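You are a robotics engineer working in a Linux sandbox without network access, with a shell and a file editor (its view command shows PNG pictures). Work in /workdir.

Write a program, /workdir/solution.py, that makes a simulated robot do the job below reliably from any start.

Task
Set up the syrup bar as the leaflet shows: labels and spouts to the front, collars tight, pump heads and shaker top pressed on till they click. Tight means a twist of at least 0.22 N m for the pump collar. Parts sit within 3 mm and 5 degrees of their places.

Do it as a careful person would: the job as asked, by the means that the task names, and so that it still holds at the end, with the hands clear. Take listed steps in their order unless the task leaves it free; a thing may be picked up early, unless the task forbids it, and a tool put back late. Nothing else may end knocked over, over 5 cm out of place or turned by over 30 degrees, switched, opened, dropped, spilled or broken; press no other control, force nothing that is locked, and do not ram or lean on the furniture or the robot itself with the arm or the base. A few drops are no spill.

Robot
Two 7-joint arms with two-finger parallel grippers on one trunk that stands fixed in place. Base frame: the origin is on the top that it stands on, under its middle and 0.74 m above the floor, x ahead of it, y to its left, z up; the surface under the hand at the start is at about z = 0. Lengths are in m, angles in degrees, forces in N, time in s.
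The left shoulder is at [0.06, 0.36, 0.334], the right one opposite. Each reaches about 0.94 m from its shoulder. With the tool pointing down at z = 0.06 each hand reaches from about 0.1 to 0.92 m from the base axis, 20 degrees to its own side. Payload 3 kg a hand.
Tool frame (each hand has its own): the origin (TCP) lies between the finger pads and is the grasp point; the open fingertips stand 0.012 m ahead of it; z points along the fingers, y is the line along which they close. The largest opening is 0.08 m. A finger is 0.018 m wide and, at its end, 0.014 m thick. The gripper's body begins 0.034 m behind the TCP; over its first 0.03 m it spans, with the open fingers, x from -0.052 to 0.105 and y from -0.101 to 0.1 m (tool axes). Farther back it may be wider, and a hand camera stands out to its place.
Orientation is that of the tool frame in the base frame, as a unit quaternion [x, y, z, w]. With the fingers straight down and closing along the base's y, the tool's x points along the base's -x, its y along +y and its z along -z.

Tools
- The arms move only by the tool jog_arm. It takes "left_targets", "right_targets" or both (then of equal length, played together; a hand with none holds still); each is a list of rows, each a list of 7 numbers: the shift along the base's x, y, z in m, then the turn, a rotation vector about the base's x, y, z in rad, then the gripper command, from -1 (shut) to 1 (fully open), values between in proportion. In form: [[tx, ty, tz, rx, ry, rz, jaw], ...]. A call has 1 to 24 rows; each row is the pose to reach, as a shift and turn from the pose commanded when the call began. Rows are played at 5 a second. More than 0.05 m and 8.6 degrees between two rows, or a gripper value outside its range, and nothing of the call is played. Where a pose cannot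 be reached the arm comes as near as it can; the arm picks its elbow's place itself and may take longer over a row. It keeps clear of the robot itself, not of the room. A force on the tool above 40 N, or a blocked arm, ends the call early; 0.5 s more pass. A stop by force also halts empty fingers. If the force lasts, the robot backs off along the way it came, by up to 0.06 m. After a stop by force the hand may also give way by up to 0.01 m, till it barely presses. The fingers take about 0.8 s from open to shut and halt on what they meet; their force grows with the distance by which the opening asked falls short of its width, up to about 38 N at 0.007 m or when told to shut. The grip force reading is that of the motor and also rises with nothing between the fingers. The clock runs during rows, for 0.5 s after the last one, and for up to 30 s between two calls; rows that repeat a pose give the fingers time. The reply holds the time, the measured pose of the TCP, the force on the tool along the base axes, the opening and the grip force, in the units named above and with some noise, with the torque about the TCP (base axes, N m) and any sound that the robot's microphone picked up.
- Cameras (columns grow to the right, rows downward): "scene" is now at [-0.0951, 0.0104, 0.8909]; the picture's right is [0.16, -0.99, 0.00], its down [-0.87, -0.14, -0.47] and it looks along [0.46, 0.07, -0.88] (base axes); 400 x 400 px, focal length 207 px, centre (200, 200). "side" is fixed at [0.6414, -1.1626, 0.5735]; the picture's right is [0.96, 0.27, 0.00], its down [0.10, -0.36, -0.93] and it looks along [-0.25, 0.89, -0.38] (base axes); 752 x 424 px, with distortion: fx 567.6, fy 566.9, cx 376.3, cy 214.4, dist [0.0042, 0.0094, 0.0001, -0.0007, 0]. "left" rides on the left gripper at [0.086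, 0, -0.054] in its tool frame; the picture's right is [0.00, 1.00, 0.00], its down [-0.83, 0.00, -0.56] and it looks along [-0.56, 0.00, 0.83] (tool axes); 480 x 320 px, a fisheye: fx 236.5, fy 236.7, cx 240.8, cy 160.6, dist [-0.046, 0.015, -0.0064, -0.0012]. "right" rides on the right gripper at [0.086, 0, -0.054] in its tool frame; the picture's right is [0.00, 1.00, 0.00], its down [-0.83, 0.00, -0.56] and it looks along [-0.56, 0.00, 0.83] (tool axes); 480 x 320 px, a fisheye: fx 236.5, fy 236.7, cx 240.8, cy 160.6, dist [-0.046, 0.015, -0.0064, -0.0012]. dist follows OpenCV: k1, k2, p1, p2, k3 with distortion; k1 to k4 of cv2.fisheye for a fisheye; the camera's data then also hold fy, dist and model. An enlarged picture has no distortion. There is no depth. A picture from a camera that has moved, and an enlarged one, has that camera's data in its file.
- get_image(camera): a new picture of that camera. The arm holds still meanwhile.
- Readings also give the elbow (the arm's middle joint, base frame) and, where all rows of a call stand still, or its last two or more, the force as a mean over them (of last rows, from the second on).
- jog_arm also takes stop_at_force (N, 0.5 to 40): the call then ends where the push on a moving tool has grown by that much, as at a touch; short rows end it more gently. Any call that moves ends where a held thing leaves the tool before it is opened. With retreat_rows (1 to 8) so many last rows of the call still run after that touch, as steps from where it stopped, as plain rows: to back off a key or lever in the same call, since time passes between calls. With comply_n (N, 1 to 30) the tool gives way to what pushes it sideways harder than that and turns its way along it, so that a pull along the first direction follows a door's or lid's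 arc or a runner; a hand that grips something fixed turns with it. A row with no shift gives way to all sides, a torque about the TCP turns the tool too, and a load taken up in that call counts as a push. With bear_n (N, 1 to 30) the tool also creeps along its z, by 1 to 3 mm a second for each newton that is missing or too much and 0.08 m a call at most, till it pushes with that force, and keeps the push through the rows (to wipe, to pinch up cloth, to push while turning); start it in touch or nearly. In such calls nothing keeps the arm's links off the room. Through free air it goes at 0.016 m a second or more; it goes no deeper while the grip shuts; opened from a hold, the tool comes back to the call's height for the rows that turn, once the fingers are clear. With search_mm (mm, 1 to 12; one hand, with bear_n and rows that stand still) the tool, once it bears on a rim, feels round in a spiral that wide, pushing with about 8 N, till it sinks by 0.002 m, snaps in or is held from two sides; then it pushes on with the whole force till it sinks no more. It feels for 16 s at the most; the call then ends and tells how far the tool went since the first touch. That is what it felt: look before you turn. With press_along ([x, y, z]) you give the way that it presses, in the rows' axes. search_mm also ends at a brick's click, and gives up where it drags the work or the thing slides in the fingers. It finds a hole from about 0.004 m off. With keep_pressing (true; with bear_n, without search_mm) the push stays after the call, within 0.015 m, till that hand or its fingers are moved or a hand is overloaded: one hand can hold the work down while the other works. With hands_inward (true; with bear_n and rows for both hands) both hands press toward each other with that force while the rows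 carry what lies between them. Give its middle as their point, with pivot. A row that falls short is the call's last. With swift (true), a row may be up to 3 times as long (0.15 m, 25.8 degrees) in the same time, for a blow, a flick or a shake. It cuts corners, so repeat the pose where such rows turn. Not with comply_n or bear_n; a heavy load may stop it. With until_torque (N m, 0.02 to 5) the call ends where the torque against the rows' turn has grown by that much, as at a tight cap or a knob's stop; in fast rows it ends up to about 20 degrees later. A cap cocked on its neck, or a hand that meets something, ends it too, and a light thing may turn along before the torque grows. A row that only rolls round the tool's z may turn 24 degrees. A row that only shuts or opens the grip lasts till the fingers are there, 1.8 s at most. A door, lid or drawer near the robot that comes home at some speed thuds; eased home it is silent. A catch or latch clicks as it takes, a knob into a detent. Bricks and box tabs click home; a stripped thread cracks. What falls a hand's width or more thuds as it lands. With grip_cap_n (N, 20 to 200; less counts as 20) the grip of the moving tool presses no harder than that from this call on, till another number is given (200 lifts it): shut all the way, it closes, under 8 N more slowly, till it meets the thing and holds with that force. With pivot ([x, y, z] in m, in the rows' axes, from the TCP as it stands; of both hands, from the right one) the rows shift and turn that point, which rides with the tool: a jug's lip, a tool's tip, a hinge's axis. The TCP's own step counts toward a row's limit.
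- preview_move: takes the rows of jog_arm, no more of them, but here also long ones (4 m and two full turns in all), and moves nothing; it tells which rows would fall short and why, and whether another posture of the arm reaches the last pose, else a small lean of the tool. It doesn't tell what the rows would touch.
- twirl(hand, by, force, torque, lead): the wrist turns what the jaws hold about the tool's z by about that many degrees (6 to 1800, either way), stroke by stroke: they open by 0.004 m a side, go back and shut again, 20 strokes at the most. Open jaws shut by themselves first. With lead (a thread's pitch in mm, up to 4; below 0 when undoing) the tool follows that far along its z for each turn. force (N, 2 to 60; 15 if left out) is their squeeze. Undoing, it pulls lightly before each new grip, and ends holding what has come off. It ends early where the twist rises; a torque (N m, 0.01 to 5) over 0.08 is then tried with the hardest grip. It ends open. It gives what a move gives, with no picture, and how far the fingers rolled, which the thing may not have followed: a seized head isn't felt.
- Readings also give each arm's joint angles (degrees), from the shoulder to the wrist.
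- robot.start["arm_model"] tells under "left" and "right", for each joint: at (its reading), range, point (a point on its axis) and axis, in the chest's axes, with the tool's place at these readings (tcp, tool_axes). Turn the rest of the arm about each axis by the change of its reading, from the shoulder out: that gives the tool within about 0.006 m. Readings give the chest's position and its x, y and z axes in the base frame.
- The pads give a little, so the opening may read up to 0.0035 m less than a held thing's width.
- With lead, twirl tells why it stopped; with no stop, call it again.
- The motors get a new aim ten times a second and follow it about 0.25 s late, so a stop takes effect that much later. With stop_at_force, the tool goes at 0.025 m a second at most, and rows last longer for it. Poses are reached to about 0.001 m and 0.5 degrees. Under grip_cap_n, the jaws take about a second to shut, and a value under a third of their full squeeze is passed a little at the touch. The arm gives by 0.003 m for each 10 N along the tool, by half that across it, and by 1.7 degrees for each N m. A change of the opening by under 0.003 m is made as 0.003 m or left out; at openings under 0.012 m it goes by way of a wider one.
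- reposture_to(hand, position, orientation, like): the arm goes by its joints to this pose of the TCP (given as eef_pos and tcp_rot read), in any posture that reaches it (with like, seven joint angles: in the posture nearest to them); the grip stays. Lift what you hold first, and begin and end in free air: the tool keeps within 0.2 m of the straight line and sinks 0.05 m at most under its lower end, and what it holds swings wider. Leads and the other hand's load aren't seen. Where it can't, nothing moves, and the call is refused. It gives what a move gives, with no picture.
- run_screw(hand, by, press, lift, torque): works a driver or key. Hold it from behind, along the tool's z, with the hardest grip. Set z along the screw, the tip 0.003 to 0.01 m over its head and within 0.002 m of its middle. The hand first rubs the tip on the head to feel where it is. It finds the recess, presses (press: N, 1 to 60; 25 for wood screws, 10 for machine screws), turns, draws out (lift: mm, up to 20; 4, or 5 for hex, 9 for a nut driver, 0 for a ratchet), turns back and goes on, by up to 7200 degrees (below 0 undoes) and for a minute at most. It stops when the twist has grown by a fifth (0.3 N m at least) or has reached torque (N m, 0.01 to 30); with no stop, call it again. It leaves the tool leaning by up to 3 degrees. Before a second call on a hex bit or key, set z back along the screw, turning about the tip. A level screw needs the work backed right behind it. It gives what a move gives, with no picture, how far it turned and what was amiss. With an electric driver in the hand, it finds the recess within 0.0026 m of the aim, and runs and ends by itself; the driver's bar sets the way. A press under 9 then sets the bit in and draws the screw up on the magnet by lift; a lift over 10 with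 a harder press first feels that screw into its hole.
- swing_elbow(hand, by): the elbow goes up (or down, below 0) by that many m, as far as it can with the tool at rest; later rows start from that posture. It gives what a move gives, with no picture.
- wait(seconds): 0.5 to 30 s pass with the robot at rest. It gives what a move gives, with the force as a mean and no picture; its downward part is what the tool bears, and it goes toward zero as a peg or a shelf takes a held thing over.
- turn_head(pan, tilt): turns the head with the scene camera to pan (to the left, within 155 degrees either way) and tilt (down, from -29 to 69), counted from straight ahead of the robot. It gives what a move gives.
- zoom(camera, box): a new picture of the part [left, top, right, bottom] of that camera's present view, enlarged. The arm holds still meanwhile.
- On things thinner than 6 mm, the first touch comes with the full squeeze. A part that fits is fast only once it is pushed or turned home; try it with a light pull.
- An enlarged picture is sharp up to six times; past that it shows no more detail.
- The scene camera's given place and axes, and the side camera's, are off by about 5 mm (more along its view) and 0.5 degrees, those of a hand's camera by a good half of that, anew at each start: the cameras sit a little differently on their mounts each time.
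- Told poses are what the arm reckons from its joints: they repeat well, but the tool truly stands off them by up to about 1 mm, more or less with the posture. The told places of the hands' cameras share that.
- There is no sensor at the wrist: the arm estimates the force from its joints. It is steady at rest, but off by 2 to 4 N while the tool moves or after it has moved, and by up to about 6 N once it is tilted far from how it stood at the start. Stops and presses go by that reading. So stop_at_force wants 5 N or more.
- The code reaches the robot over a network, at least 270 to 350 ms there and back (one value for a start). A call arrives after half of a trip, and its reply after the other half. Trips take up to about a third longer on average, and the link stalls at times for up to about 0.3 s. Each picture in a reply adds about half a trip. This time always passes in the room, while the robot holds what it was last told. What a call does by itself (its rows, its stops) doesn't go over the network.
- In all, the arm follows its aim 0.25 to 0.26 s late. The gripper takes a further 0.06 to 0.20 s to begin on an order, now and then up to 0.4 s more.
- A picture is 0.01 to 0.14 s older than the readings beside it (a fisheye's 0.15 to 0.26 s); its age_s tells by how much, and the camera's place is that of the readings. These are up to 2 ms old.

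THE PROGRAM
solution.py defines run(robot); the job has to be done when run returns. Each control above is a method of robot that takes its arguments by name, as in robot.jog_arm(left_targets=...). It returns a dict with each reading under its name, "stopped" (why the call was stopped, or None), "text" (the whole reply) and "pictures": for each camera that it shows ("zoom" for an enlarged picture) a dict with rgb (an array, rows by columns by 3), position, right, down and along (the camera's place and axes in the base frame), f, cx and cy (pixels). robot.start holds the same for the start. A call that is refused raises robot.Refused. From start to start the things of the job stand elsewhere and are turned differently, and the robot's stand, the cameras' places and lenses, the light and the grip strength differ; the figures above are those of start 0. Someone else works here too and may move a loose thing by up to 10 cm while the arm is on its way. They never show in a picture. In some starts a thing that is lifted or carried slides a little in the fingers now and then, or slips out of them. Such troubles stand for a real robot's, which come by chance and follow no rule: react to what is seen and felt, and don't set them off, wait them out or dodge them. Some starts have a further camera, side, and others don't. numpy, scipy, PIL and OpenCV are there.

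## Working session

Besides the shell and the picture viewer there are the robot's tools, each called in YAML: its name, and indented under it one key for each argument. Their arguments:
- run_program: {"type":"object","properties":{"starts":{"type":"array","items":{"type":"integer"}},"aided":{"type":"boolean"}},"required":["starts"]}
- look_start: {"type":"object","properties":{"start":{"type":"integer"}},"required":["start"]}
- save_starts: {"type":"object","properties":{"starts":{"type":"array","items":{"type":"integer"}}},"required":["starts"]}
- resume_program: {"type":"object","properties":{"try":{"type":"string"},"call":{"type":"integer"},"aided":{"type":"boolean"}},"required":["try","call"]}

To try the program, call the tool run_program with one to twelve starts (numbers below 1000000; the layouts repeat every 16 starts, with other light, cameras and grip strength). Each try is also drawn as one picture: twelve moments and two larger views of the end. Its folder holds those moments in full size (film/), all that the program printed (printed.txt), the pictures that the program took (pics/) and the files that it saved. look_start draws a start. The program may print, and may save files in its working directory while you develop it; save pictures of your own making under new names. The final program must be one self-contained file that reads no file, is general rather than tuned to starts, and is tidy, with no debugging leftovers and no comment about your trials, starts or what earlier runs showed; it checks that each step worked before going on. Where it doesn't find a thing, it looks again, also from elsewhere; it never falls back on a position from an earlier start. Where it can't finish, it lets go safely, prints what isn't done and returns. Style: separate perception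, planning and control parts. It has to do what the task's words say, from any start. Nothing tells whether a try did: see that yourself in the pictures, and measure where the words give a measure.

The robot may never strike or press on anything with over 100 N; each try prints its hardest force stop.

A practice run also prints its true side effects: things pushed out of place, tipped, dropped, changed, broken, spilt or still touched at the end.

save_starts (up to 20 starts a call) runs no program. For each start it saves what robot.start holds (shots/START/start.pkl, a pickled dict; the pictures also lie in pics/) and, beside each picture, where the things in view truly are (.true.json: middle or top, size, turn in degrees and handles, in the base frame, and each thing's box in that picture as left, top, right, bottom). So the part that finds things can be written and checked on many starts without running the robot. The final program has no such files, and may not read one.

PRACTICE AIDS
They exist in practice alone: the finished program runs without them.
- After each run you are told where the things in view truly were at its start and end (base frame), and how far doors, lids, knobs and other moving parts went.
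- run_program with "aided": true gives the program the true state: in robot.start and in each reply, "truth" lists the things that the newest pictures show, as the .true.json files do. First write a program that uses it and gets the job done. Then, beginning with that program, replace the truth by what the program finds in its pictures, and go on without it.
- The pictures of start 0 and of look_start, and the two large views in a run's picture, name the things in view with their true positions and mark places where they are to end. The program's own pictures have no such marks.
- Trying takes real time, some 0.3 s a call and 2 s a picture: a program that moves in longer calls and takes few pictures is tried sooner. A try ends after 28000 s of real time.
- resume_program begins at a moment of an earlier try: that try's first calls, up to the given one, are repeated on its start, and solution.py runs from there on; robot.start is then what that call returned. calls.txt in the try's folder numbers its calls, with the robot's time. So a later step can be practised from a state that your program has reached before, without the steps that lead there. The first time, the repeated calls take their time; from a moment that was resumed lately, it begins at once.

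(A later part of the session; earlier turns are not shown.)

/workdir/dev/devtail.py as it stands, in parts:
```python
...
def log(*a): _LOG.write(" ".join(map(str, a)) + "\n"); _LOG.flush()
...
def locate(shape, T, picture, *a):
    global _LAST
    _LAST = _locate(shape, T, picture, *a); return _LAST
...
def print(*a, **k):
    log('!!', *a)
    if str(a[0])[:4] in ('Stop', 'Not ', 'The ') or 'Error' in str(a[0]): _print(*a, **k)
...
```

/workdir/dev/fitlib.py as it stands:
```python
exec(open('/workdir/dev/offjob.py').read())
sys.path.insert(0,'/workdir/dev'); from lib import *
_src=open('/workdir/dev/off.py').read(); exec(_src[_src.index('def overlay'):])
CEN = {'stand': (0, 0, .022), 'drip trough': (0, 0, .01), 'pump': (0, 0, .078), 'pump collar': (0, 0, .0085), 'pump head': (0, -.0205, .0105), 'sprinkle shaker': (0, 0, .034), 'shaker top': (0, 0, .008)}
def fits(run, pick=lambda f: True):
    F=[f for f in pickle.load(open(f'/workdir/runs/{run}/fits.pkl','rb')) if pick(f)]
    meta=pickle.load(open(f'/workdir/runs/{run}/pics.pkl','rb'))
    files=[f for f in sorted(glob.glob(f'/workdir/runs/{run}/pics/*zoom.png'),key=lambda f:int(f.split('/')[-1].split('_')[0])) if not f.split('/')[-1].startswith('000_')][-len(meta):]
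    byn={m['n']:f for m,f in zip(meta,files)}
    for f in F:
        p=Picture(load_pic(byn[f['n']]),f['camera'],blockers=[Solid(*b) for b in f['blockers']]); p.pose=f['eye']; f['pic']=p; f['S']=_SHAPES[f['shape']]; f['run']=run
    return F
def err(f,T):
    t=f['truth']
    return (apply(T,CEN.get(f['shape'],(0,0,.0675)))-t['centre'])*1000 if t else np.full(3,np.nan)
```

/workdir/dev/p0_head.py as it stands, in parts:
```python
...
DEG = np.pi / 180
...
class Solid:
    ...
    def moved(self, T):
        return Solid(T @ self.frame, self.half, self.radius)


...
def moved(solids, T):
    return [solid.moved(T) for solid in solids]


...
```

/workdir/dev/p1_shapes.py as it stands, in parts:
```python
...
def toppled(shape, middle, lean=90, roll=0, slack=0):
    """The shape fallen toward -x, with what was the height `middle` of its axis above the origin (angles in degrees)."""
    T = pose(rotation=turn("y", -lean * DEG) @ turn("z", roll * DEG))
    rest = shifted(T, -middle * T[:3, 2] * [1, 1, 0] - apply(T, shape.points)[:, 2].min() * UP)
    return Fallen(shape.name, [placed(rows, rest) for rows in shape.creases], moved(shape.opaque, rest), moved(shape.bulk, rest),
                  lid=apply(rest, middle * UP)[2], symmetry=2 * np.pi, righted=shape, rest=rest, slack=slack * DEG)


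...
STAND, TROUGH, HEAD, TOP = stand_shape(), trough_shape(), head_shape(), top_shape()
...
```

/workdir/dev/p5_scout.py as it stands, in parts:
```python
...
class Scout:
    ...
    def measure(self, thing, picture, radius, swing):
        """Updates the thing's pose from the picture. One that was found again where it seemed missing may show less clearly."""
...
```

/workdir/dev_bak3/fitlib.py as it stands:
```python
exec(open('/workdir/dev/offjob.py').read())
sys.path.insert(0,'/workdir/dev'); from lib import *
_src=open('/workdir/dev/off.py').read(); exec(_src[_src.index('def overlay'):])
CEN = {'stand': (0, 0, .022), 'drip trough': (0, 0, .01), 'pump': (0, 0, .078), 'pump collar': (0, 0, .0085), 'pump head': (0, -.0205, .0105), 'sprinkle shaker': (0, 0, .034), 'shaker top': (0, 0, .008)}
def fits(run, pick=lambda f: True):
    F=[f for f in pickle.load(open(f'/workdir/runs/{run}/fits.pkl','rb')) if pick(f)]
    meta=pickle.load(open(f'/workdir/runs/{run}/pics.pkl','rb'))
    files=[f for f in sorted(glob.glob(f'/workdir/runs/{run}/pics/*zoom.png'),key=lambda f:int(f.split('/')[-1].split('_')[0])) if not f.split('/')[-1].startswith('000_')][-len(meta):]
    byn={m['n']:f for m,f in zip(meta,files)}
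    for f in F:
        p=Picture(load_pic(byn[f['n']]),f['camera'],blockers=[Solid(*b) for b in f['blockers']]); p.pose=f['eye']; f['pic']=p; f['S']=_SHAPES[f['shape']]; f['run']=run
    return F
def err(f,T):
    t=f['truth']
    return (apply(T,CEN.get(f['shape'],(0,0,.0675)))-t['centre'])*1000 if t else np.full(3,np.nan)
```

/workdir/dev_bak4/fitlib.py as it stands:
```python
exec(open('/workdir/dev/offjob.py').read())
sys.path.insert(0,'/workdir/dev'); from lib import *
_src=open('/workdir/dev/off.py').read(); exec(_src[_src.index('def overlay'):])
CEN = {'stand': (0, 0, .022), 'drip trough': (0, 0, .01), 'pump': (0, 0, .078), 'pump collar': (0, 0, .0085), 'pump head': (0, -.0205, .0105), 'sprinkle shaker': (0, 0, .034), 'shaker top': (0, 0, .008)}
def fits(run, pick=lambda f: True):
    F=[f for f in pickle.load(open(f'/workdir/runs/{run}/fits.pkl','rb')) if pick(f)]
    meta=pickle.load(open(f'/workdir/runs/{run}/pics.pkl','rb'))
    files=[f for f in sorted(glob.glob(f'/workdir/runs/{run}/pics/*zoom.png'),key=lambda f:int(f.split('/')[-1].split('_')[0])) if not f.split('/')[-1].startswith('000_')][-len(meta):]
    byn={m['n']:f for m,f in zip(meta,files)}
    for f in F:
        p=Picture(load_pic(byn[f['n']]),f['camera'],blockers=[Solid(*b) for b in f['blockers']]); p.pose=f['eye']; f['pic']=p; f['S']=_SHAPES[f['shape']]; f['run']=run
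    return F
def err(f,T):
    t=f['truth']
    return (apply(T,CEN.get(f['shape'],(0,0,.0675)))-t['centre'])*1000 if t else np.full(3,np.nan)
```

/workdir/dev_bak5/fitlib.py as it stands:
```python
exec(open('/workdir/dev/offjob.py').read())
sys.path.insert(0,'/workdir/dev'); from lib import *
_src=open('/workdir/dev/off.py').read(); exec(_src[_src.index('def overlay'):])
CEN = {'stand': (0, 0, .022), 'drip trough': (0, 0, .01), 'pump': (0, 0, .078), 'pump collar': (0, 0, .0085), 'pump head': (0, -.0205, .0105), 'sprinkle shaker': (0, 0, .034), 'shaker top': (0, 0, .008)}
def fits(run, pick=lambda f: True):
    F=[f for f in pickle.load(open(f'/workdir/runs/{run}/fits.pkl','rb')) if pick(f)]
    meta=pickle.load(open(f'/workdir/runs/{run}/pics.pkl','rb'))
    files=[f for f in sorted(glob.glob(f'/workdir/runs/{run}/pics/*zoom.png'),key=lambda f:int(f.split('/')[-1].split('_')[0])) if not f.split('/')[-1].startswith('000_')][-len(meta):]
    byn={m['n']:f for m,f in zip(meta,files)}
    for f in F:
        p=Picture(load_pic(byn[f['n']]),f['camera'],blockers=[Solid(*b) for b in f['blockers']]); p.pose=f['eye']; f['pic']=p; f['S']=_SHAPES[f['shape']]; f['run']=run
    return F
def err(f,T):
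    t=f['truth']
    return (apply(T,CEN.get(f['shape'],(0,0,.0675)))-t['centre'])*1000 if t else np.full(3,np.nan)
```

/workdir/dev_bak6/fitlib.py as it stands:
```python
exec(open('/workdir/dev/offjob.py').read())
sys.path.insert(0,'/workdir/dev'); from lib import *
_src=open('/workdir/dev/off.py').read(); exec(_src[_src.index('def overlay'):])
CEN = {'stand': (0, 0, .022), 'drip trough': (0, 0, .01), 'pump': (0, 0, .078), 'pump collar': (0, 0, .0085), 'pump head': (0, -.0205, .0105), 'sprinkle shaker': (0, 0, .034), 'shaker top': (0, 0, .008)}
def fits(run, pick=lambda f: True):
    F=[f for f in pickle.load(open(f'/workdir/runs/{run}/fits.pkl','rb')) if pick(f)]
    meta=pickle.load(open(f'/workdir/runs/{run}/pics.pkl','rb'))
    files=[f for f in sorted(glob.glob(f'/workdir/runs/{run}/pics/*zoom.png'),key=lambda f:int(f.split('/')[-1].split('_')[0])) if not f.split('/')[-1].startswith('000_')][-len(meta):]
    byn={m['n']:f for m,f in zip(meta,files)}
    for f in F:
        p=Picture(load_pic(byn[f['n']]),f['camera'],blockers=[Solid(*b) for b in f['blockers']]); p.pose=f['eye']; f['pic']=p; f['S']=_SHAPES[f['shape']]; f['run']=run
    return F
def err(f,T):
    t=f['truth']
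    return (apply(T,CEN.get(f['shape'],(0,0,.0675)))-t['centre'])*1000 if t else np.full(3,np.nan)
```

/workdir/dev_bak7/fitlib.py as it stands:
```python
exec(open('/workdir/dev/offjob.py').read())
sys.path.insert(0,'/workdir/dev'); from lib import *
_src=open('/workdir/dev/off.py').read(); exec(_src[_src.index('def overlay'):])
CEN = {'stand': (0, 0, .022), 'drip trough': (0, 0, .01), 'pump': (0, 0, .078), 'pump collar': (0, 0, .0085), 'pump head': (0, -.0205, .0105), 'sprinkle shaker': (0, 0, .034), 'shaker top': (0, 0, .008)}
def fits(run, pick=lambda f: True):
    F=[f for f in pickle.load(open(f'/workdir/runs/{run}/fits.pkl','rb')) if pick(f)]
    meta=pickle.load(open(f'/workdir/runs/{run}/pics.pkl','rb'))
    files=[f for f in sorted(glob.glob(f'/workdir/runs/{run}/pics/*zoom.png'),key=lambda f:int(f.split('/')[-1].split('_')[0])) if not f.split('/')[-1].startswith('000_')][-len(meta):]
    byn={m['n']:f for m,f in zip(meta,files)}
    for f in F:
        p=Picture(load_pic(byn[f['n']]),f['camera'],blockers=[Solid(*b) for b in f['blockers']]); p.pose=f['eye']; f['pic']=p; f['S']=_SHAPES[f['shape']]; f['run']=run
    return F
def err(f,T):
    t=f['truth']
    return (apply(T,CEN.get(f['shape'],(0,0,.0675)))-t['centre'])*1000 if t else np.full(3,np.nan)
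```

```bash
cd /workdir; cat > dev/lf <<'EOF'
#!/bin/bash
awk '/^== /{on=1} on' /workdir/runs/$1/log.txt | grep -E "^==|^!!|found|measure.*#|Traceback|Error|REFUSED" | cut -c1-130 | sed 's/  */ /g; s/| before.*//; s/moved.*ERR/ERR/; s/moved.*//; s/drip trough: //' | awk '/measure/{ if (last==$3$4) next; last=$3$4; print; next} {last=""; print}' | uniq -c | sed 's/^ *1 //'
EOF
chmod +x dev/lf; for s in 120 121 127; do echo "--- $s"; dev/lf 031_start$s; done; dev/lg 031_start117 173 186 | cut -c1-260; cat dev/ov.py
```

```text
--- 120
== pump collar 27 -60 0.032
== DROPPED 63
 #66 found pump collar#0 [287. 122. 0.] ERR [-1.6 0.4 -0.8] yaw 91.4 tilt 0.0/90
 #70 measure pump collar#0 0.74 107 ERR [ 0.3 1.4 -0.9] yaw 90.0 tilt 0.0/90
== STOOD pump collar [ 0.56 -0.17 0. ] ERR [ 0.3 0.4 -0.5] yaw -0.0 tilt 0.0/0
== pump head 27 -60 0.035
== shaker top 27 -60 0.036
== DROPPED 111
 #114 found shaker top#1 [261. 62. 0.] 
 #116 measure shaker top#1 0.57 202 
 #138 measure shaker top#0 0.31 219 
 #160 measure shaker top#1 0.5 199 
!! the shaker top is not where it was
 #183 found shaker top#1 [246. -1. 0.] 
 #185 measure shaker top#1 0.49 199 
 #207 measure shaker top#0 0.31 304 
== STOOD shaker top [0.26 0.01 0. ] 
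== sprinkle shaker 0 -65 0.06
== DROPPED 244
 #247 found sprinkle shaker#0 [289. 93. 0.] ERR [-0.9 10.2 -0. ] yaw 92.9 tilt 0.0/90
 #251 measure sprinkle shaker#0 0.27 173 ERR [ 2.2 12.3 -0.1] yaw 89.6 tilt 0.0/90
!! the sprinkle shaker is not where it was
 #253 found sprinkle shaker#0 [289. 91. 0.] ERR [-1.6 -0.4 -0. ] yaw -87.9 tilt 0.0/90
 #255 measure sprinkle shaker#0 0.41 301 ERR [ 0.4 -0.2 -0. ] yaw -90.4 tilt 0.0/90
== STOOD sprinkle shaker [ 0.56 -0.29 0. ] ERR [ 0.3 0.2 -0. ] yaw -0.0 tilt 0.0/0
== pump 0 -65 0.13
== DROPPED 294
 #298 found pump#0 [151. 111. 0.] 
 #300 measure pump#0 0.4 270 
      3 #316 reposture_to {} REFUSED it found no way there; nothing 
 #336 measure pump#0 0.16 301 
!! the pump is not where it was
 #339 found pump#0 [-38. 279. 0.] 
 #345 measure pump#0 0.31 318 
!! the pump has fallen and can't be stood up
 #346 measure pump#0 0.28 313 
!! the pump is not where it was
 #349 found pump#0 [-24. 287. 0.] 
!! there is no way to get there
!! failed the drip trough could not be fitted
== mint flask 0 -65 0.09
== DROPPED 368
 #374 found mint flask#0 [205. 136. 0.] ERR [1.2 0.5 0. ] yaw 90.4 tilt 0.0/90
 #376 measure mint flask#0 0.66 209 ERR [ 1.1 0.2 -0. ] yaw 90.4 tilt 0.0/90
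== STOOD mint flask [0.26 0.13 0. ] ERR [ 1. 0.2 -0.5] yaw -0.1 tilt 0.0/0
--- 121
== pump collar 27 -60 0.032
== DROPPED 49
 #52 found pump collar#0 [289. -33. 0.] ERR [ 0.8 -0.7 -0.8] yaw -90.5 tilt 0.0/90
 #54 measure pump collar#0 0.56 120 ERR [ 1. -0.3 -0.7] yaw -90.8 tilt 0.0/90
== STOOD pump collar [ 0.28 -0.05 0. ] ERR [ 1.8 0.4 -0.5] yaw -0.0 tilt 0.0/0
== pump head 27 -60 0.035
== DROPPED 89
 #95 found pump head#1 [251. 195. 0.] 
 #97 measure pump head#1 0.64 218 
== STOOD pump head [0.3 0.21 0. ] 
== shaker top 27 -60 0.036
== DROPPED 154
 #157 found shaker top#1 [ 283. -178. 0.] 
 #159 measure shaker top#1 0.51 199 
 #187 measure shaker top#0 0.33 216 
!! the shaker top is not where it was
 #192 found shaker top#1 [ 276. -175. 0.] 
 #194 measure shaker top#1 0.49 202 
      3 #212 reposture_to {} REFUSED it found no way there; nothing 
 #232 measure shaker top#0 0.39 220 
== STOOD shaker top [ 0.26 -0.14 0. ] 
== sprinkle shaker 0 -65 0.06
== DROPPED 270
 #276 found sprinkle shaker#0 [233. 107. 0.] ERR [ 19.1 -16.9 1. ] yaw 69.4 tilt 0.0/91
 #278 measure sprinkle shaker#0 0.27 276 ERR [ 9.1 -5.8 1. ] yaw 85.9 tilt 0.0/91
!! the sprinkle shaker is not where it was
 #280 found sprinkle shaker#0 [231. 104. 0.] ERR [ 16.6 -19.3 1. ] yaw 73.6 tilt 0.0/91
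 #282 measure sprinkle shaker#0 0.41 302 ERR [ 0.7 -0.8 0.9] yaw 86.5 tilt 0.0/91
== STOOD sprinkle shaker [ 0.18 -0.13 0. ] ERR [ 1.4 -0.7 0. ] yaw 0.0 tilt 0.0/0
== pump 0 -65 0.13
== DROPPED 322
 #330 found pump#0 [335. 482. 0.] ERR [-5.5 8.2 -0. ] yaw -85.6 tilt 0.0/85
 #333 measure pump#0 0.73 348 ERR [-0.4 -0.2 0. ] yaw -85.5 tilt 0.0/85
 #339 measure pump#0 0.78 283 ERR [ 0.5 -0.3 0. ] yaw -85.8 tilt 0.0/85
 #342 measure pump#0 0.7 253 ERR [ 0.3 -1.1 0.2] yaw -85.9 tilt 0.0/85
== STOOD pump [ 0.48 -0.36 0.01] ERR [ 0.4 -0. -0. ] yaw 0.0 tilt 0.0/0
== mint flask 0 -65 0.09
== DROPPED 371
 #376 found mint flask#0 [359. 374. 0.] ERR [-0.5 -0.6 0. ] yaw 89.5 tilt 0.0/90
 #378 measure mint flask#0 0.63 209 ERR [-1.6 -1.4 -0.2] yaw 89.8 tilt 0.0/90
== STOOD mint flask [0.36 0.4 0. ] ERR [ 0.1 -0.5 -0.5] yaw 0.5 tilt 0.0/0
--- 127
== pump collar 27 -60 0.032
      3 #66 reposture_to {} REFUSED it found no way there; nothing 
== DROPPED 74
 #77 found pump collar#0 [ 352. -441. 0.] ERR [-5.7 21.1 9.2] yaw -91.2 tilt 0.0/0
== STOOD pump collar [ 0.36 -0.46 0. ] ERR [-0.6 -0.7 -0.5] yaw -0.0 tilt 0.0/0
== pump head 27 -60 0.035
      3 #94 reposture_to {} REFUSED it found no way there; nothing 
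== DROPPED 102
 #105 found pump head#0 [ 342. -226. 0.] ERR [-0. -0.2 0.3] yaw 90.8 tilt 0.0/90
 #109 measure pump head#0 0.62 226 ERR [ 2.5 -0.1 0.2] yaw 91.2 tilt 0.0/90
== STOOD pump head [ 0.34 -0.21 0. ] ERR [ 2. -0.6 -0.5] yaw 1.2 tilt 0.0/0
== shaker top 27 -60 0.036
      3 #165 reposture_to {} REFUSED it found no way there; nothing 
== DROPPED 177
 #180 found shaker top#1 [ 340. -336. 0.] 
 #182 measure shaker top#1 0.5 202 
      3 #214 reposture_to {} REFUSED it found no way there; nothing 
 #224 measure shaker top#0 0.33 219 
!! the shaker top is not where it was
 #236 found shaker top#1 [ 338. -397. 0.] 
 #240 measure shaker top#1 0.5 199 
      3 #254 reposture_to {} REFUSED it found no way there; nothing 
 #273 measure shaker top#1 0.43 202 
      3 #287 reposture_to {} REFUSED it found no way there; nothing 
 #306 measure shaker top#1 0.39 202 
      3 #322 reposture_to {} REFUSED it found no way there; nothing 
 #341 measure shaker top#0 0.38 222 
      6 #359 reposture_to {} REFUSED it found no way there; nothing 
== STOOD shaker top [ 0.34 -0.37 0. ] 
== sprinkle shaker 0 -65 0.06
      6 #385 reposture_to {} REFUSED it found no way there; nothing 
      3 #386 reposture_to {} REFUSED it found no way there; nothing 
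      3 #387 reposture_to {} REFUSED it found no way there; nothing 
      3 #388 reposture_to {} REFUSED it found no way there; nothing 
      3 #389 reposture_to {} REFUSED it found no way there; nothing 
!! failed there is no way to get there
== pump 0 -65 0.13
== DROPPED 409
 #434 found pump#0 [ 125. -615. 0.] 
 #437 measure pump#0 0.31 299 
 #440 measure pump#0 0.38 345 
 #443 measure pump#0 0.37 327 
!! the pump is not where it was
 #485 found pump#0 [ 624. -159. 0.] 
 #489 measure pump#0 0.41 142 
 #494 measure pump#0 0.37 215 
== STOOD pump [ 0.59 -0.15 0. ] 
== mint flask 0 -65 0.09
== DROPPED 540
 #544 found mint flask#0 [481. 455. 0.] ERR [1. 0.5 0. ] yaw 0.4 tilt 0.0/90
 #546 measure mint flask#0 0.64 158 ERR [ 1.4 0.2 -0.1] yaw 0.7 tilt 0.0/90
== STOOD mint flask [0.48 0.39 0. ] ERR [ 1.9 0. -0.5] yaw 0.2 tilt 0.0/0
 #174 measure shaker top#1 0.51 202 moved [-0. 0. 0.1] -0.1 
#180 jog r d=[0. 0. 0.] j=0.60 n=1 p [0.257 -0.1675 0.0796] F [1.2 -1.5 -0.6] w 0.064 0.1 
 #181 measure shaker top#1 0.55 219 moved [0.6 0.2 -0.1] 0.2 
#182 jog r d=[-4.4 8.8 -17.3] j=0.60 n=1 p [0.2522 -0.1592 0.0623] F [0.6 -3.1 -0.1] w 0.064 0.1 
#183 jog {F10} r d=[-12.4 21.7 -43.3] j=0.60 n=3 p [0.2398 -0.1377 0.0194] F [2.0 -2.1 -0.1] w 0.064 0.0 
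 #184 measure shaker top#1 0.73 184 moved [-1.7 1.8 -0.8] -0.1 
#185 jog r d=[-0.9 1.4 -0.3] j=0.60 n=1 p [0.2388 -0.1364 0.0184] F [2.0 -1.9 -0.4] w 0.064 0.1 
#186 jog r d=[-0.3 0.6 0.3] j=0.60 n=1 p [0.2388 -0.1353 0.0184] F [1.6 -2.1 -0.6] w 0.064 0.1 
# ov.py RUN:n[:kind] ... overlays of logged fits (green = fit, red = before)
exec(open('/workdir/dev/fitlib.py').read())
ims=[]
for a in sys.argv[1:]:
    run,n,*k=a.split(':')
    f=fits(run,lambda f:f['n']==int(n) and (not k or f['kind']==k[0]))[0]; p=f['pic']; S=f['S']
    if f.get('looks'): S=COLLARED_PUMP
    uv=Outline(S,f['fit'],p,True).uv; lo,hi=uv.min(0),uv.max(0); c=(lo+hi)/2; r=max((hi-lo).max()*.62,60); k=250/r
    M=np.array([[k,0,250-k*c[0]],[0,k,250-k*c[1]]]); im=cv2.warpAffine(bright(p.rgb),M,(500,500),flags=cv2.INTER_CUBIC)
    for T,col in ((f['T'],(255,0,0)),(f['fit'],(0,255,0))):
        for u in Outline(S,T,p).uv: cv2.circle(im,tuple(((u*k+M[:,2])*4).astype(int)),3,col,-1,shift=2)
    ims.append(label(im,a[4:]+' %.2f'%f['support']))
save('a.png',grid(ims,3))
```

```bash
cd /workdir; export OMP_NUM_THREADS=1; python3 dev/ov.py 031_start112:199 031_start114:230 031_start114:360 031_start121:187 031_start127:273 031_start120:251; dev/lg 031_start114 220 230 | cut -c1-200; dev/lg 031_start117 186 196 | cut -c1-200
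```

```text
 #220 in hand 0.58 178 [-1.3 -0.2 1.1] [-0.1 0.2 1.3] | before 
#221 jog r d=[-0.1 -0.3 1.6] r1.1 j=-1.00 n=1 p [0.3602 -0.3177 0.0667] F [3.0 1.7 0.3] w 0.0451 37.0 
#222 jog {F8} r d=[0. 0. -28.] j=-1.00 n=2 p [0.3605 -0.3181 0.0394] F [2.7 2.6 0.6] w 0.0451 36.1 
#223 jog {F7} r d=[0. 0. -12.] j=-1.00 n=7 p [0.3601 -0.3181 0.0273] F [2.5 1.3 1.5] w 0.0451 37.0 
#224 jog r d=[0. 0. 0.] j=0.60 n=1 p [0.3601 -0.318 0.0273] F [2.5 1.3 1.7] w 0.064 0.0 
#225 jog r d=[-0.6 -60.3 35.6] j=0.60 n=4 p [0.3598 -0.3789 0.0632] F [2.5 2.8 0.9] w 0.064 0.0 
 #230 measure shaker top#1 0.28 193 moved [0.2 1.8 0. ] 0.0 
#186 jog r d=[-0.3 0.6 0.3] j=0.60 n=1 p [0.2388 -0.1353 0.0184] F [1.6 -2.1 -0.6] w 0.064 0.1 
#187 jog r d=[0. 0. 0.] j=-1.00 n=1 p [0.2387 -0.1353 0.0192] F [1.3 -2.0 -0.9] w 0.0451 26.6 
#188 jog r d=[0. 0. 40.] j=-1.00 n=3 p [0.2389 -0.1353 0.0598] F [0.1 -1.8 -2.6] w 0.0451 27.5 
#190 reposture_to {} REFUSED it found no way there; nothing moved right [0.46 -0.105 0.151] [-16.9 10.5 35.8 151.8 -56.3 -7.8 28.8]
#190 reposture_to {} REFUSED it found no way there; nothing moved right [0.46 -0.105 0.151] [-16.9 10.5 35.8 151.8 -56.3 -7.8 28.8]
#190 reposture_to {} REFUSED it found no way there; nothing moved right [0.46 -0.105 0.151] [-16.9 10.5 35.8 151.8 -56.3 -7.8 28.8]
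#190 reposture_to {} REFUSED it found no way there; nothing moved right [0.457 -0.102 0.151] [-18.6 10.8 37.5 151.7 -58.3 -7.6 29.8]
#190 reposture_to {} REFUSED it found no way there; nothing moved right [0.457 -0.102 0.151] [-18.6 10.8 37.5 151.7 -58.3 -7.6 29.8]
#190 reposture_to {} REFUSED it found no way there; nothing moved right [0.457 -0.102 0.151] [-18.6 10.8 37.5 151.7 -58.3 -7.6 29.8]
#190 reposture_to {} REFUSED it found no way there; nothing moved right [0.465 -0.1 0.152] [-18.2 11.4 37.5 150.6 -56.8 -6.7 29.3]
#190 reposture_to {} REFUSED it found no way there; nothing moved right [0.465 -0.1 0.152] [-18.2 11.4 37.5 150.6 -56.8 -6.7 29.3]
#190 reposture_to {} REFUSED it found no way there; nothing moved right [0.465 -0.1 0.152] [-18.2 11.4 37.5 150.6 -56.8 -6.7 29.3]
#190 reposture_to {} REFUSED it found no way there; nothing moved right [0.573 -0.274 0.146] [-21.8 11.9 27.9 142.2 -26.9 13.5 27.4]
#190 reposture_to {} REFUSED it found no way there; nothing moved right [0.573 -0.274 0.146] [-21.8 11.9 27.9 142.2 -26.9 13.5 27.4]
#190 reposture_to {} REFUSED it found no way there; nothing moved right [0.573 -0.274 0.146] [-21.8 11.9 27.9 142.2 -26.9 13.5 27.4]
!! drip trough: there is no way to get there
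#190 reposture_to {} REFUSED it found no way there; nothing moved right [0.682 -0.128 0.43] [-4.9 5.5 27.2 106.2 -11.9 44.4 20.1]
#190 reposture_to {} REFUSED it found no way there; nothing moved right [0.682 -0.128 0.43] [-4.9 5.5 27.2 106.2 -11.9 44.4 20.1]
#190 reposture_to {} REFUSED it found no way there; nothing moved right [0.682 -0.128 0.43] [-4.9 5.5 27.2 106.2 -11.9 44.4 20.1]
#190 reposture_to {} REFUSED it found no way there; nothing moved right [0.682 -0.128 0.43] [-4.9 5.5 27.2 106.2 -11.9 44.4 20.1]
#190 reposture_to {} REFUSED it found no way there; nothing moved right [0.682 -0.128 0.43] [-4.9 5.5 27.2 106.2 -11.9 44.4 20.1]
#190 reposture_to {} REFUSED it found no way there; nothing moved right [0.682 -0.128 0.43] [-4.9 5.5 27.2 106.2 -11.9 44.4 20.1]
#190 reposture_to {} REFUSED it found no way there; nothing moved right [0.682 -0.128 0.43] [-4.9 5.5 27.2 106.2 -11.9 44.4 20.1]
#190 reposture_to {} REFUSED it found no way there; nothing moved right [0.682 -0.128 0.43] [-4.9 5.5 27.2 106.2 -11.9 44.4 20.1]
#190 reposture_to {} REFUSED it found no way there; nothing moved right [0.682 -0.128 0.43] [-4.9 5.5 27.2 106.2 -11.9 44.4 20.1]
#190 reposture_to {} REFUSED it found no way there; nothing moved right [0.682 -0.128 0.43] [-4.9 5.5 27.2 106.2 -11.9 44.4 20.1]
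#190 reposture_to {} REFUSED it found no way there; nothing moved right [0.682 -0.128 0.43] [-4.9 5.5 27.2 106.2 -11.9 44.4 20.1]
#190 reposture_to {} REFUSED it found no way there; nothing moved right [0.682 -0.128 0.43] [-4.9 5.5 27.2 106.2 -11.9 44.4 20.1]
#190 reposture_to {} REFUSED it found no way there; nothing moved right [0.682 -0.128 0.43] [-4.9 5.5 27.2 106.2 -11.9 44.4 20.1]
#190 reposture_to {} REFUSED it found no way there; nothing moved right [0.682 -0.128 0.43] [-4.9 5.5 27.2 106.2 -11.9 44.4 20.1]
#190 reposture_to {} REFUSED it found no way there; nothing moved right [0.682 -0.128 0.43] [-4.9 5.5 27.2 106.2 -11.9 44.4 20.1]
#190 reposture_to {} REFUSED it found no way there; nothing moved right [0.682 -0.128 0.43] [-4.9 5.5 27.2 106.2 -11.9 44.4 20.1]
#190 reposture_to {} REFUSED it found no way there; nothing moved right [0.682 -0.128 0.43] [-4.9 5.5 27.2 106.2 -11.9 44.4 20.1]
#190 reposture_to {} REFUSED it found no way there; nothing moved right [0.682 -0.128 0.43] [-4.9 5.5 27.2 106.2 -11.9 44.4 20.1]
#190 reposture_to {} REFUSED it found no way there; nothing moved right [0.682 -0.128 0.43] [-4.9 5.5 27.2 106.2 -11.9 44.4 20.1]
#190 reposture_to {} REFUSED it found no way there; nothing moved right [0.682 -0.128 0.43] [-4.9 5.5 27.2 106.2 -11.9 44.4 20.1]
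#190 reposture_to {} REFUSED it found no way there; nothing moved right [0.682 -0.128 0.43] [-4.9 5.5 27.2 106.2 -11.9 44.4 20.1]
#190 reposture_to {} REFUSED it found no way there; nothing moved right [0.682 -0.128 0.43] [-4.9 5.5 27.2 106.2 -11.9 44.4 20.1]
#190 reposture_to {} REFUSED it found no way there; nothing moved right [0.682 -0.128 0.43] [-4.9 5.5 27.2 106.2 -11.9 44.4 20.1]
#190 reposture_to {} REFUSED it found no way there; nothing moved right [0.682 -0.128 0.43] [-4.9 5.5 27.2 106.2 -11.9 44.4 20.1]
!! drip trough: there is no way to get there
#190 reposture_to {} REFUSED it found no way there; nothing moved right [0.682 -0.128 0.43] [-4.9 5.5 27.2 106.2 -11.9 44.4 20.1]
#190 reposture_to {} REFUSED it found no way there; nothing moved right [0.682 -0.128 0.43] [-4.9 5.5 27.2 106.2 -11.9 44.4 20.1]
#190 reposture_to {} REFUSED it found no way there; nothing moved right [0.682 -0.128 0.43] [-4.9 5.5 27.2 106.2 -11.9 44.4 20.1]
#190 reposture_to {} REFUSED it found no way there; nothing moved right [0.682 -0.128 0.43] [-4.9 5.5 27.2 106.2 -11.9 44.4 20.1]
#190 reposture_to {} REFUSED it found no way there; nothing moved right [0.682 -0.128 0.43] [-4.9 5.5 27.2 106.2 -11.9 44.4 20.1]
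#190 reposture_to {} REFUSED it found no way there; nothing moved right [0.682 -0.128 0.43] [-4.9 5.5 27.2 106.2 -11.9 44.4 20.1]
#190 reposture_to {} REFUSED it found no way there; nothing moved right [0.682 -0.128 0.43] [-4.9 5.5 27.2 106.2 -11.9 44.4 20.1]
#190 reposture_to {} REFUSED it found no way there; nothing moved right [0.682 -0.128 0.43] [-4.9 5.5 27.2 106.2 -11.9 44.4 20.1]
#190 reposture_to {} REFUSED it found no way there; nothing moved right [0.682 -0.128 0.43] [-4.9 5.5 27.2 106.2 -11.9 44.4 20.1]
#190 reposture_to {} REFUSED it found no way there; nothing moved right [0.682 -0.128 0.43] [-4.9 5.5 27.2 106.2 -11.9 44.4 20.1]
#190 reposture_to {} REFUSED it found no way there; nothing moved right [0.682 -0.128 0.43] [-4.9 5.5 27.2 106.2 -11.9 44.4 20.1]
#190 reposture_to {} REFUSED it found no way there; nothing moved right [0.682 -0.128 0.43] [-4.9 5.5 27.2 106.2 -11.9 44.4 20.1]
#190 reposture_to {} REFUSED it found no way there; nothing moved right [0.271 -0.117 0.146] [81.2 -19.7 -39.4 169.1 -26.3 28.9 -138.0]
#190 reposture_to {} REFUSED it found no way there; nothing moved right [0.271 -0.117 0.146] [81.2 -19.7 -39.4 169.1 -26.3 28.9 -138.0]
#190 reposture_to {} REFUSED it found no way there; nothing moved right [0.271 -0.117 0.146] [81.2 -19.7 -39.4 169.1 -26.3 28.9 -138.0]
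#190 reposture_to {} REFUSED it found no way there; nothing moved right [0.271 -0.117 0.146] [74.5 -18.4 -31.1 169.5 -20.4 27.8 -142.0]
#190 reposture_to {} REFUSED it found no way there; nothing moved right [0.271 -0.117 0.146] [74.5 -18.4 -31.1 169.5 -20.4 27.8 -142.0]
#190 reposture_to {} REFUSED it found no way there; nothing moved right [0.271 -0.117 0.146] [74.5 -18.4 -31.1 169.5 -20.4 27.8 -142.0]
#190 reposture_to {} REFUSED it found no way there; nothing moved right [0.274 -0.133 0.146] [1.9 -27.1 56.3 169.2 42.4 34.2 -162.0]
#190 reposture_to {} REFUSED it found no way there; nothing moved right [0.274 -0.133 0.146] [1.9 -27.1 56.3 169.2 42.4 34.2 -162.0]
#190 reposture_to {} REFUSED it found no way there; nothing moved right [0.274 -0.133 0.146] [1.9 -27.1 56.3 169.2 42.4 34.2 -162.0]
#190 reposture_to {} REFUSED it found no way there; nothing moved right [0.274 -0.133 0.146] [-4.2 -31.6 63.9 168.3 49.8 38.1 -167.0]
#190 reposture_to {} REFUSED it found no way there; nothing moved right [0.274 -0.133 0.146] [-4.2 -31.6 63.9 168.3 49.8 38.1 -167.0]
#190 reposture_to {} REFUSED it found no way there; nothing moved right [0.274 -0.133 0.146] [-4.2 -31.6 63.9 168.3 49.8 38.1 -167.0]
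!! drip trough: there is no way to get there
#190 reposture_to {} REFUSED it found no way there; nothing moved right [0.682 -0.128 0.43] [-4.9 5.5 27.2 106.2 -11.9 44.4 20.1]
#190 reposture_to {} REFUSED it found no way there; nothing moved right [0.682 -0.128 0.43] [-4.9 5.5 27.2 106.2 -11.9 44.4 20.1]
#190 reposture_to {} REFUSED it found no way there; nothing moved right [0.682 -0.128 0.43] [-4.9 5.5 27.2 106.2 -11.9 44.4 20.1]
#190 reposture_to {} REFUSED it found no way there; nothing moved right [0.682 -0.128 0.43] [-4.9 5.5 27.2 106.2 -11.9 44.4 20.1]
#190 reposture_to {} REFUSED it found no way there; nothing moved right [0.682 -0.128 0.43] [-4.9 5.5 27.2 106.2 -11.9 44.4 20.1]
#190 reposture_to {} REFUSED it found no way there; nothing moved right [0.682 -0.128 0.43] [-4.9 5.5 27.2 106.2 -11.9 44.4 20.1]
#190 reposture_to {} REFUSED it found no way there; nothing moved right [0.682 -0.128 0.43] [-4.9 5.5 27.2 106.2 -11.9 44.4 20.1]
#190 reposture_to {} REFUSED it found no way there; nothing moved right [0.682 -0.128 0.43] [-4.9 5.5 27.2 106.2 -11.9 44.4 20.1]
#190 reposture_to {} REFUSED it found no way there; nothing moved right [0.682 -0.128 0.43] [-4.9 5.5 27.2 106.2 -11.9 44.4 20.1]
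#190 reposture_to {} REFUSED it found no way there; nothing moved right [0.682 -0.128 0.43] [-4.9 5.5 27.2 106.2 -11.9 44.4 20.1]
#190 reposture_to {} REFUSED it found no way there; nothing moved right [0.682 -0.128 0.43] [-4.9 5.5 27.2 106.2 -11.9 44.4 20.1]
#190 reposture_to {} REFUSED it found no way there; nothing moved right [0.682 -0.128 0.43] [-4.9 5.5 27.2 106.2 -11.9 44.4 20.1]
#190 reposture_to {} REFUSED it found no way there; nothing moved right [0.682 -0.128 0.43] [-4.9 5.5 27.2 106.2 -11.9 44.4 20.1]
#190 reposture_to {} REFUSED it found no way there; nothing moved right [0.682 -0.128 0.43] [-4.9 5.5 27.2 106.2 -11.9 44.4 20.1]
#190 reposture_to {} REFUSED it found no way there; nothing moved right [0.682 -0.128 0.43] [-4.9 5.5 27.2 106.2 -11.9 44.4 20.1]
#190 reposture_to {} REFUSED it found no way there; nothing moved right [0.682 -0.128 0.43] [-4.9 5.5 27.2 106.2 -11.9 44.4 20.1]
#190 reposture_to {} REFUSED it found no way there; nothing moved right [0.682 -0.128 0.43] [-4.9 5.5 27.2 106.2 -11.9 44.4 20.1]
#190 reposture_to {} REFUSED it found no way there; nothing moved right [0.682 -0.128 0.43] [-4.9 5.5 27.2 106.2 -11.9 44.4 20.1]
#190 reposture_to {} REFUSED it found no way there; nothing moved right [0.682 -0.128 0.43] [-4.9 5.5 27.2 106.2 -11.9 44.4 20.1]
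#190 reposture_to {} REFUSED it found no way there; nothing moved right [0.682 -0.128 0.43] [-4.9 5.5 27.2 106.2 -11.9 44.4 20.1]
#190 reposture_to {} REFUSED it found no way there; nothing moved right [0.682 -0.128 0.43] [-4.9 5.5 27.2 106.2 -11.9 44.4 20.1]
#190 reposture_to {} REFUSED it found no way there; nothing moved right [0.682 -0.128 0.43] [-4.9 5.5 27.2 106.2 -11.9 44.4 20.1]
#190 reposture_to {} REFUSED it found no way there; nothing moved right [0.682 -0.128 0.43] [-4.9 5.5 27.2 106.2 -11.9 44.4 20.1]
#190 reposture_to {} REFUSED it found no way there; nothing moved right [0.682 -0.128 0.43] [-4.9 5.5 27.2 106.2 -11.9 44.4 20.1]
!! drip trough: there is no way to get there
!! failed the drip trough could not be fitted
#190 reposture_to {} REFUSED it found no way there; nothing moved right [0.493 -0.171 0.126] [-19.6 10.9 36.6 148.7 -44.4 10.6 46.5]
#190 reposture_to {} REFUSED it found no way there; nothing moved right [0.493 -0.171 0.126] [-19.6 10.9 36.6 148.7 -44.4 10.6 46.5]
#190 reposture_to {} REFUSED it found no way there; nothing moved right [0.493 -0.171 0.126] [-19.6 10.9 36.6 148.7 -44.4 10.6 46.5]
#190 reposture_to {} REFUSED it found no way there; nothing moved right [0.457 -0.102 0.151] [-18.6 10.8 37.5 151.7 -58.3 -7.6 29.8]
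#190 reposture_to {} REFUSED it found no way there; nothing moved right [0.457 -0.102 0.151] [-18.6 10.8 37.5 151.7 -58.3 -7.6 29.8]
#190 reposture_to {} REFUSED it found no way there; nothing moved right [0.457 -0.102 0.151] [-18.6 10.8 37.5 151.7 -58.3 -7.6 29.8]
#190 reposture_to {} REFUSED it found no way there; nothing moved right [0.465 -0.1 0.152] [-18.2 11.4 37.5 150.6 -56.8 -6.7 29.3]
#190 reposture_to {} REFUSED it found no way there; nothing moved right [0.465 -0.1 0.152] [-18.2 11.4 37.5 150.6 -56.8 -6.7 29.3]
#190 reposture_to {} REFUSED it found no way there; nothing moved right [0.465 -0.1 0.152] [-18.2 11.4 37.5 150.6 -56.8 -6.7 29.3]
#190 reposture_to {} REFUSED it found no way there; nothing moved right [0.573 -0.274 0.146] [-21.8 11.9 27.9 142.2 -26.9 13.5 27.4]
#190 reposture_to {} REFUSED it found no way there; nothing moved right [0.573 -0.274 0.146] [-21.8 11.9 27.9 142.2 -26.9 13.5 27.4]
#190 reposture_to {} REFUSED it found no way there; nothing moved right [0.573 -0.274 0.146] [-21.8 11.9 27.9 142.2 -26.9 13.5 27.4]
#190 jog {F7} r d=[0. 0. -119.7] j=-1.00 n=6 p [0.2386 -0.1359 0.0191] F [-0.4 -0.7 -0.3] w 0.0451 27.6 stopped in row 6: FORCE
#191 jog r d=[0. 0. 0.] j=0.60 n=1 p [0.2386 -0.1359 0.019] F [-0.2 -0.7 -0.7] w 0.0641 0.1 
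#192 jog r d=[17.3 -30.5 60.6] j=0.60 n=4 p [0.2566 -0.1663 0.0799] F [-0.2 -1.8 -2.4] w 0.0641 0.1 
== sprinkle shaker 0 -65 0.06
no grip
== pump 0 -65 0.13
```

View /workdir/v/a.png

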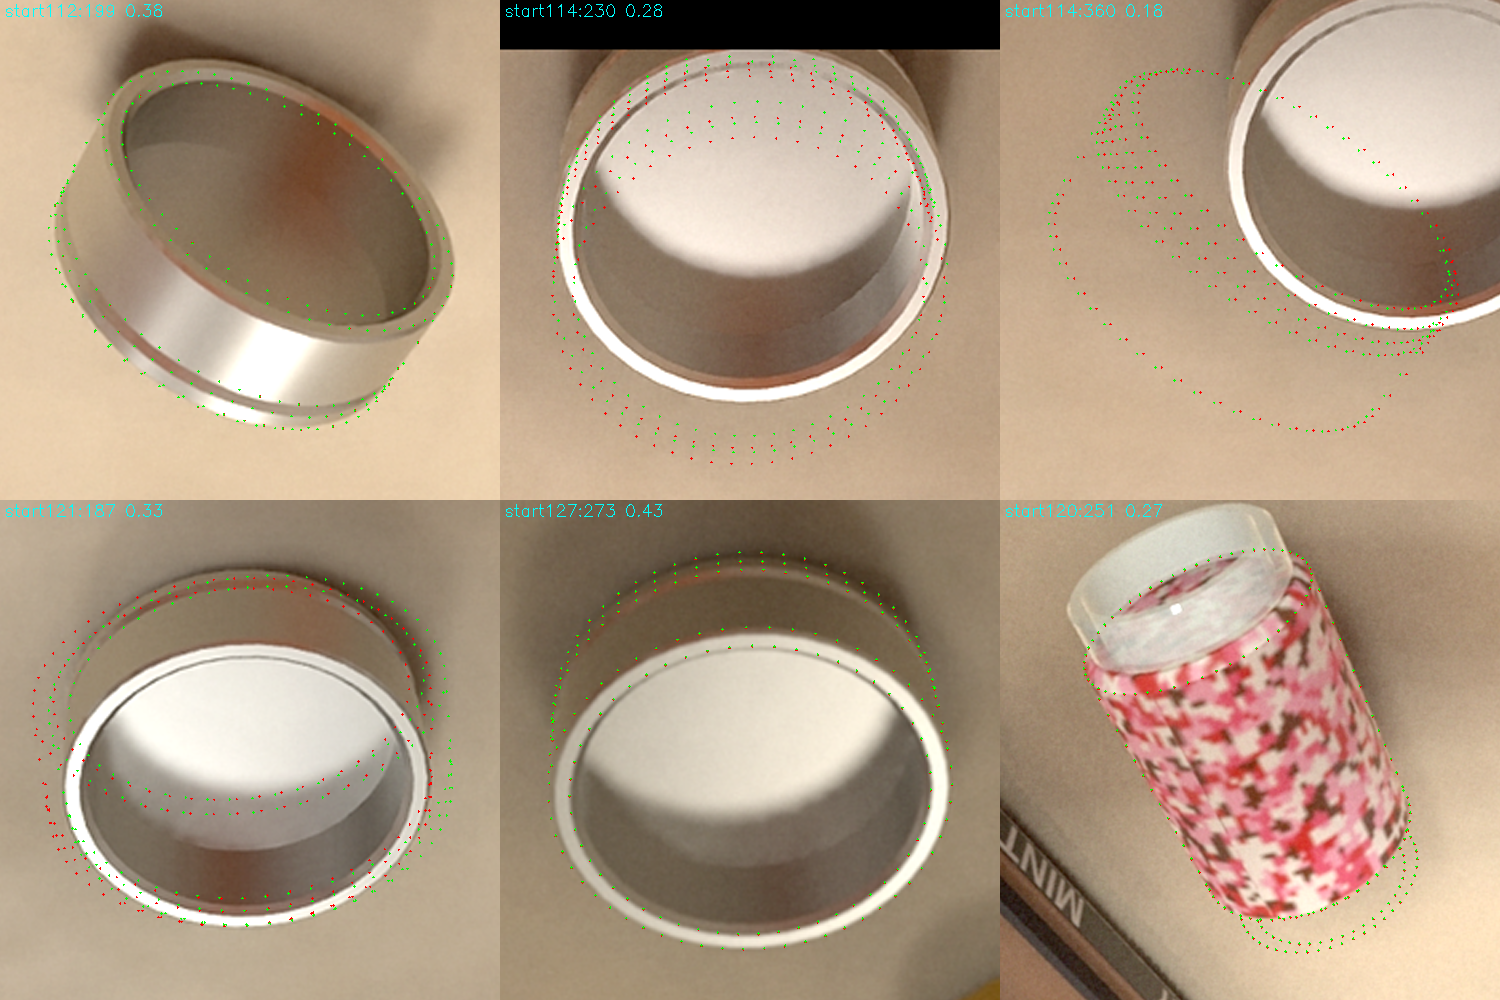

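```bash
cd /workdir; export OMP_NUM_THREADS=1; cat > /tmp/t.py <<'EOF'
exec(open('/workdir/dev/fitlib.py').read())
for run,n in (('112',199),('120',138),('120',207),('121',232),('127',224),('127',341),('121',187)):
    f=fits('031_start'+run,lambda f:f['n']==n and f['kind']=='rest')[0]; out=[]
    for lean in (90,95,100,104,108,112,116,122):
        s=toppled(TOP,0.009,lean); fit=locate(s,f['fit'],f['pic'],.012,25*DEG); out.append(f'{lean}:{fit.support:.2f}')
    print(run,n,*out)
EOF
python3 /tmp/t.py; grep -E "^#(17[5-9]|189) " runs/031_start117/log.txt | cut -c1-250; grep -B1 REFUSED runs/031_start127/log.txt | grep -v "^--" | uniq | cut -c1-230 | sed 's/reposture_to {} REFUSED it found no way there; nothing moved/REF/; s/ F \[.* q / q /' | head -24
```

```text
112 199 90:0.39 95:0.57 100:0.55 104:0.40 108:0.36 112:0.31 116:0.28 122:0.31
120 138 90:0.31 95:0.26 100:0.26 104:0.25 108:0.27 112:0.23 116:0.20 122:0.22
120 207 90:0.31 95:0.53 100:0.39 104:0.35 108:0.36 112:0.33 116:0.27 122:0.29
121 232 90:0.40 95:0.58 100:0.55 104:0.37 108:0.34 112:0.28 116:0.27 122:0.28
127 224 90:0.34 95:0.33 100:0.32 104:0.30 108:0.30 112:0.30 116:0.28 122:0.32
127 341 90:0.38 95:0.53 100:0.53 104:0.32 108:0.32 112:0.27 116:0.28 122:0.28
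121 187 90:0.32 95:0.32 100:0.32 104:0.29 108:0.35 112:0.28 116:0.29 122:0.34
#175 reposture_to  l  t 417.7 p [0.204, -0.1207, 0.2758] F [-0.5, 0.2, -1.1] T [0.12, 0.06, -0.18] w 0.08 0.1 q [63.0, -4.0, 10.3, 132.0, 0.7, 51.9, 47.7] dq 1 
#176 reposture_to  l  t 421.1 p [0.3896, 0.2066, 0.8418] F [-0.1, -1.7, 0.1] T [0.36, 0.19, -0.01] w 0.08 0.1 q [31.6, -10.1, -4.6, 50.2, -1.7, 120.0, 1.0] dq 7 
#177 reposture_to  r  t 425.6 p [0.5575, 0.0216, 0.3619] F [1.0, -0.6, -1.4] T [0.4, -0.08, 0.11] w 0.08 0.0 q [18.1, 1.2, 19.3, 121.8, 2.2, 30.7, -5.5] dq 15 
#178 reposture_to  r  t 429.8 p [0.2495, -0.1657, 0.084] F [1.7, -1.5, -2.1] T [0.32, 0.34, -0.09] w 0.08 0.1 q [-18.3, 23.6, 26.7, 154.6, -129.7, -22.6, 19.8] dq 5 
#179 reposture_to  r  t 430.9 p [0.2574, -0.1677, 0.0796] F [1.0, -1.0, -0.7] T [0.14, 0.21, -0.2] w 0.08 0.1 q [-15.8, 25.3, 24.2, 151.9, -132.3, -24.1, 20.8] dq 5 
#189 reposture_to  r  t 445.6 p [0.2387, -0.136, 0.1197] F [1.1, -1.3, -2.9] T [0.31, 0.24, -0.16] w 0.0451 27.1 q [-13.8, 16.6, 30.9, 154.2, -130.3, -27.7, 29.2] dq 2 
#65 reposture_to  l  t 153.0 p [0.2482, -0.2054, 0.1181] q [17.6, 36.6, 48.7, 128.6, -13.3, 12.1, -50.6] dq 0 
#66 REF left [0.36, -0.408, 0.032] [33.9, 86.6, 56.2, 76.2, 9.8, -13.3, 101.0]
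#93 reposture_to  r  t 210.1 p [0.3424, -0.163, 0.1163] q [9.5, -2.4, 18.4, 159.0, 45.6, 39.4, -142.9] dq 0 
#94 REF right [0.36, -0.208, 0.095] [62.1, 13.9, -11.1, 151.5, -60.5, 64.0, -16.4]
#164 reposture_to  l  t 377.6 p [0.2137, -0.1967, 0.1662] q [25.2, 30.3, 49.9, 115.9, -17.1, 50.8, -110.2] dq 0 
#165 REF left [0.242, -0.289, 0.133] [19.2, 58.5, 54.7, 98.7, 10.3, 45.8, 76.1]
#213 jog_arm  l d=[ 0.  0. 40.] j=-1.00 n=3 t 529.6 p [0.3402, -0.3912, 0.0585] F [-1.0, 0.9, -0.4] T [-0.09, 0.12, 0.01] w 0.0447 24.6  
#214 REF left [0.34, -0.358, 0.196] [47.3, 42.1, 28.9, 89.6, 113.8, 7.6, 39.5]
#253 reposture_to  r  t 660.5 p [0.3372, -0.3991, 0.1184] q [-16.5, -3.2, 4.0, 158.1, 11.1, 54.5, -171.1] dq 0 
#254 REF right [0.34, -0.358, 0.127] [20.2, 2.8, 8.2, 159.9, -54.7, 69.4, -16.1]
#286 reposture_to  r  t 746.2 p [0.3436, -0.3904, 0.1187] q [-10.8, -2.5, -0.1, 157.2, 11.7, 54.7, -169.8] dq 0 
#287 REF right [0.34, -0.357, 0.126] [21.5, 3.0, 7.2, 159.8, -54.7, 69.6, -15.9]
#321 reposture_to  r  t 834.9 p [0.3459, -0.3931, 0.1196] q [-9.7, -5.4, -6.4, 161.3, 26.3, 49.8, -157.3] dq 0 
#322 REF right [0.34, -0.358, 0.126] [22.0, 3.0, 6.6, 159.9, -54.8, 69.5, -15.9]
#358 reposture_to  r  t 907.0 p [0.3508, -0.372, 0.258] q [-30.7, -43.3, 21.5, 166.0, 32.3, 64.2, -123.4] dq 2 
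#359 REF right [0.34, -0.376, 0.058] [10.2, 11.9, 7.6, 160.2, -66.7, 54.3, -9.0]
#359 REF right [0.34, -0.376, 0.058] [22.7, 11.8, -4.3, 160.4, -65.0, 52.2, -10.0]
#384 reposture_to  r  t 961.0 p [0.3424, 0.3886, 0.2153] q [59.7, 66.1, 28.3, 34.6, -25.8, 82.8, 15.4] dq 1 
#385 REF right [0.36, 0.452, 0.19] [69.8, 58.8, -6.7, 58.7, -118.5, 3.7, -53.6]
#385 REF right [0.36, 0.452, 0.19] [63.2, 58.2, 4.8, 60.8, -121.1, 8.1, -59.9]
#385 reposture_to  l  t 964.5 p [0.3747, 0.1788, 0.8415] q [21.8, -10.2, 5.7, 50.2, 1.9, 120.1, -1.0] dq 8 
#386 REF right [0.36, 0.452, 0.19] [69.8, 58.8, -6.7, 58.7, -118.5, 3.7, -53.6]
#386 reposture_to  l  t 968.6 p [0.4113, 0.4533, 0.8422] q [-12.6, -9.9, -1.5, 49.9, -0.7, 120.1, 0.1] dq 2 
#387 REF right [0.36, 0.452, 0.19] [69.8, 58.8, -6.7, 58.7, -118.5, 3.7, -53.6]
```

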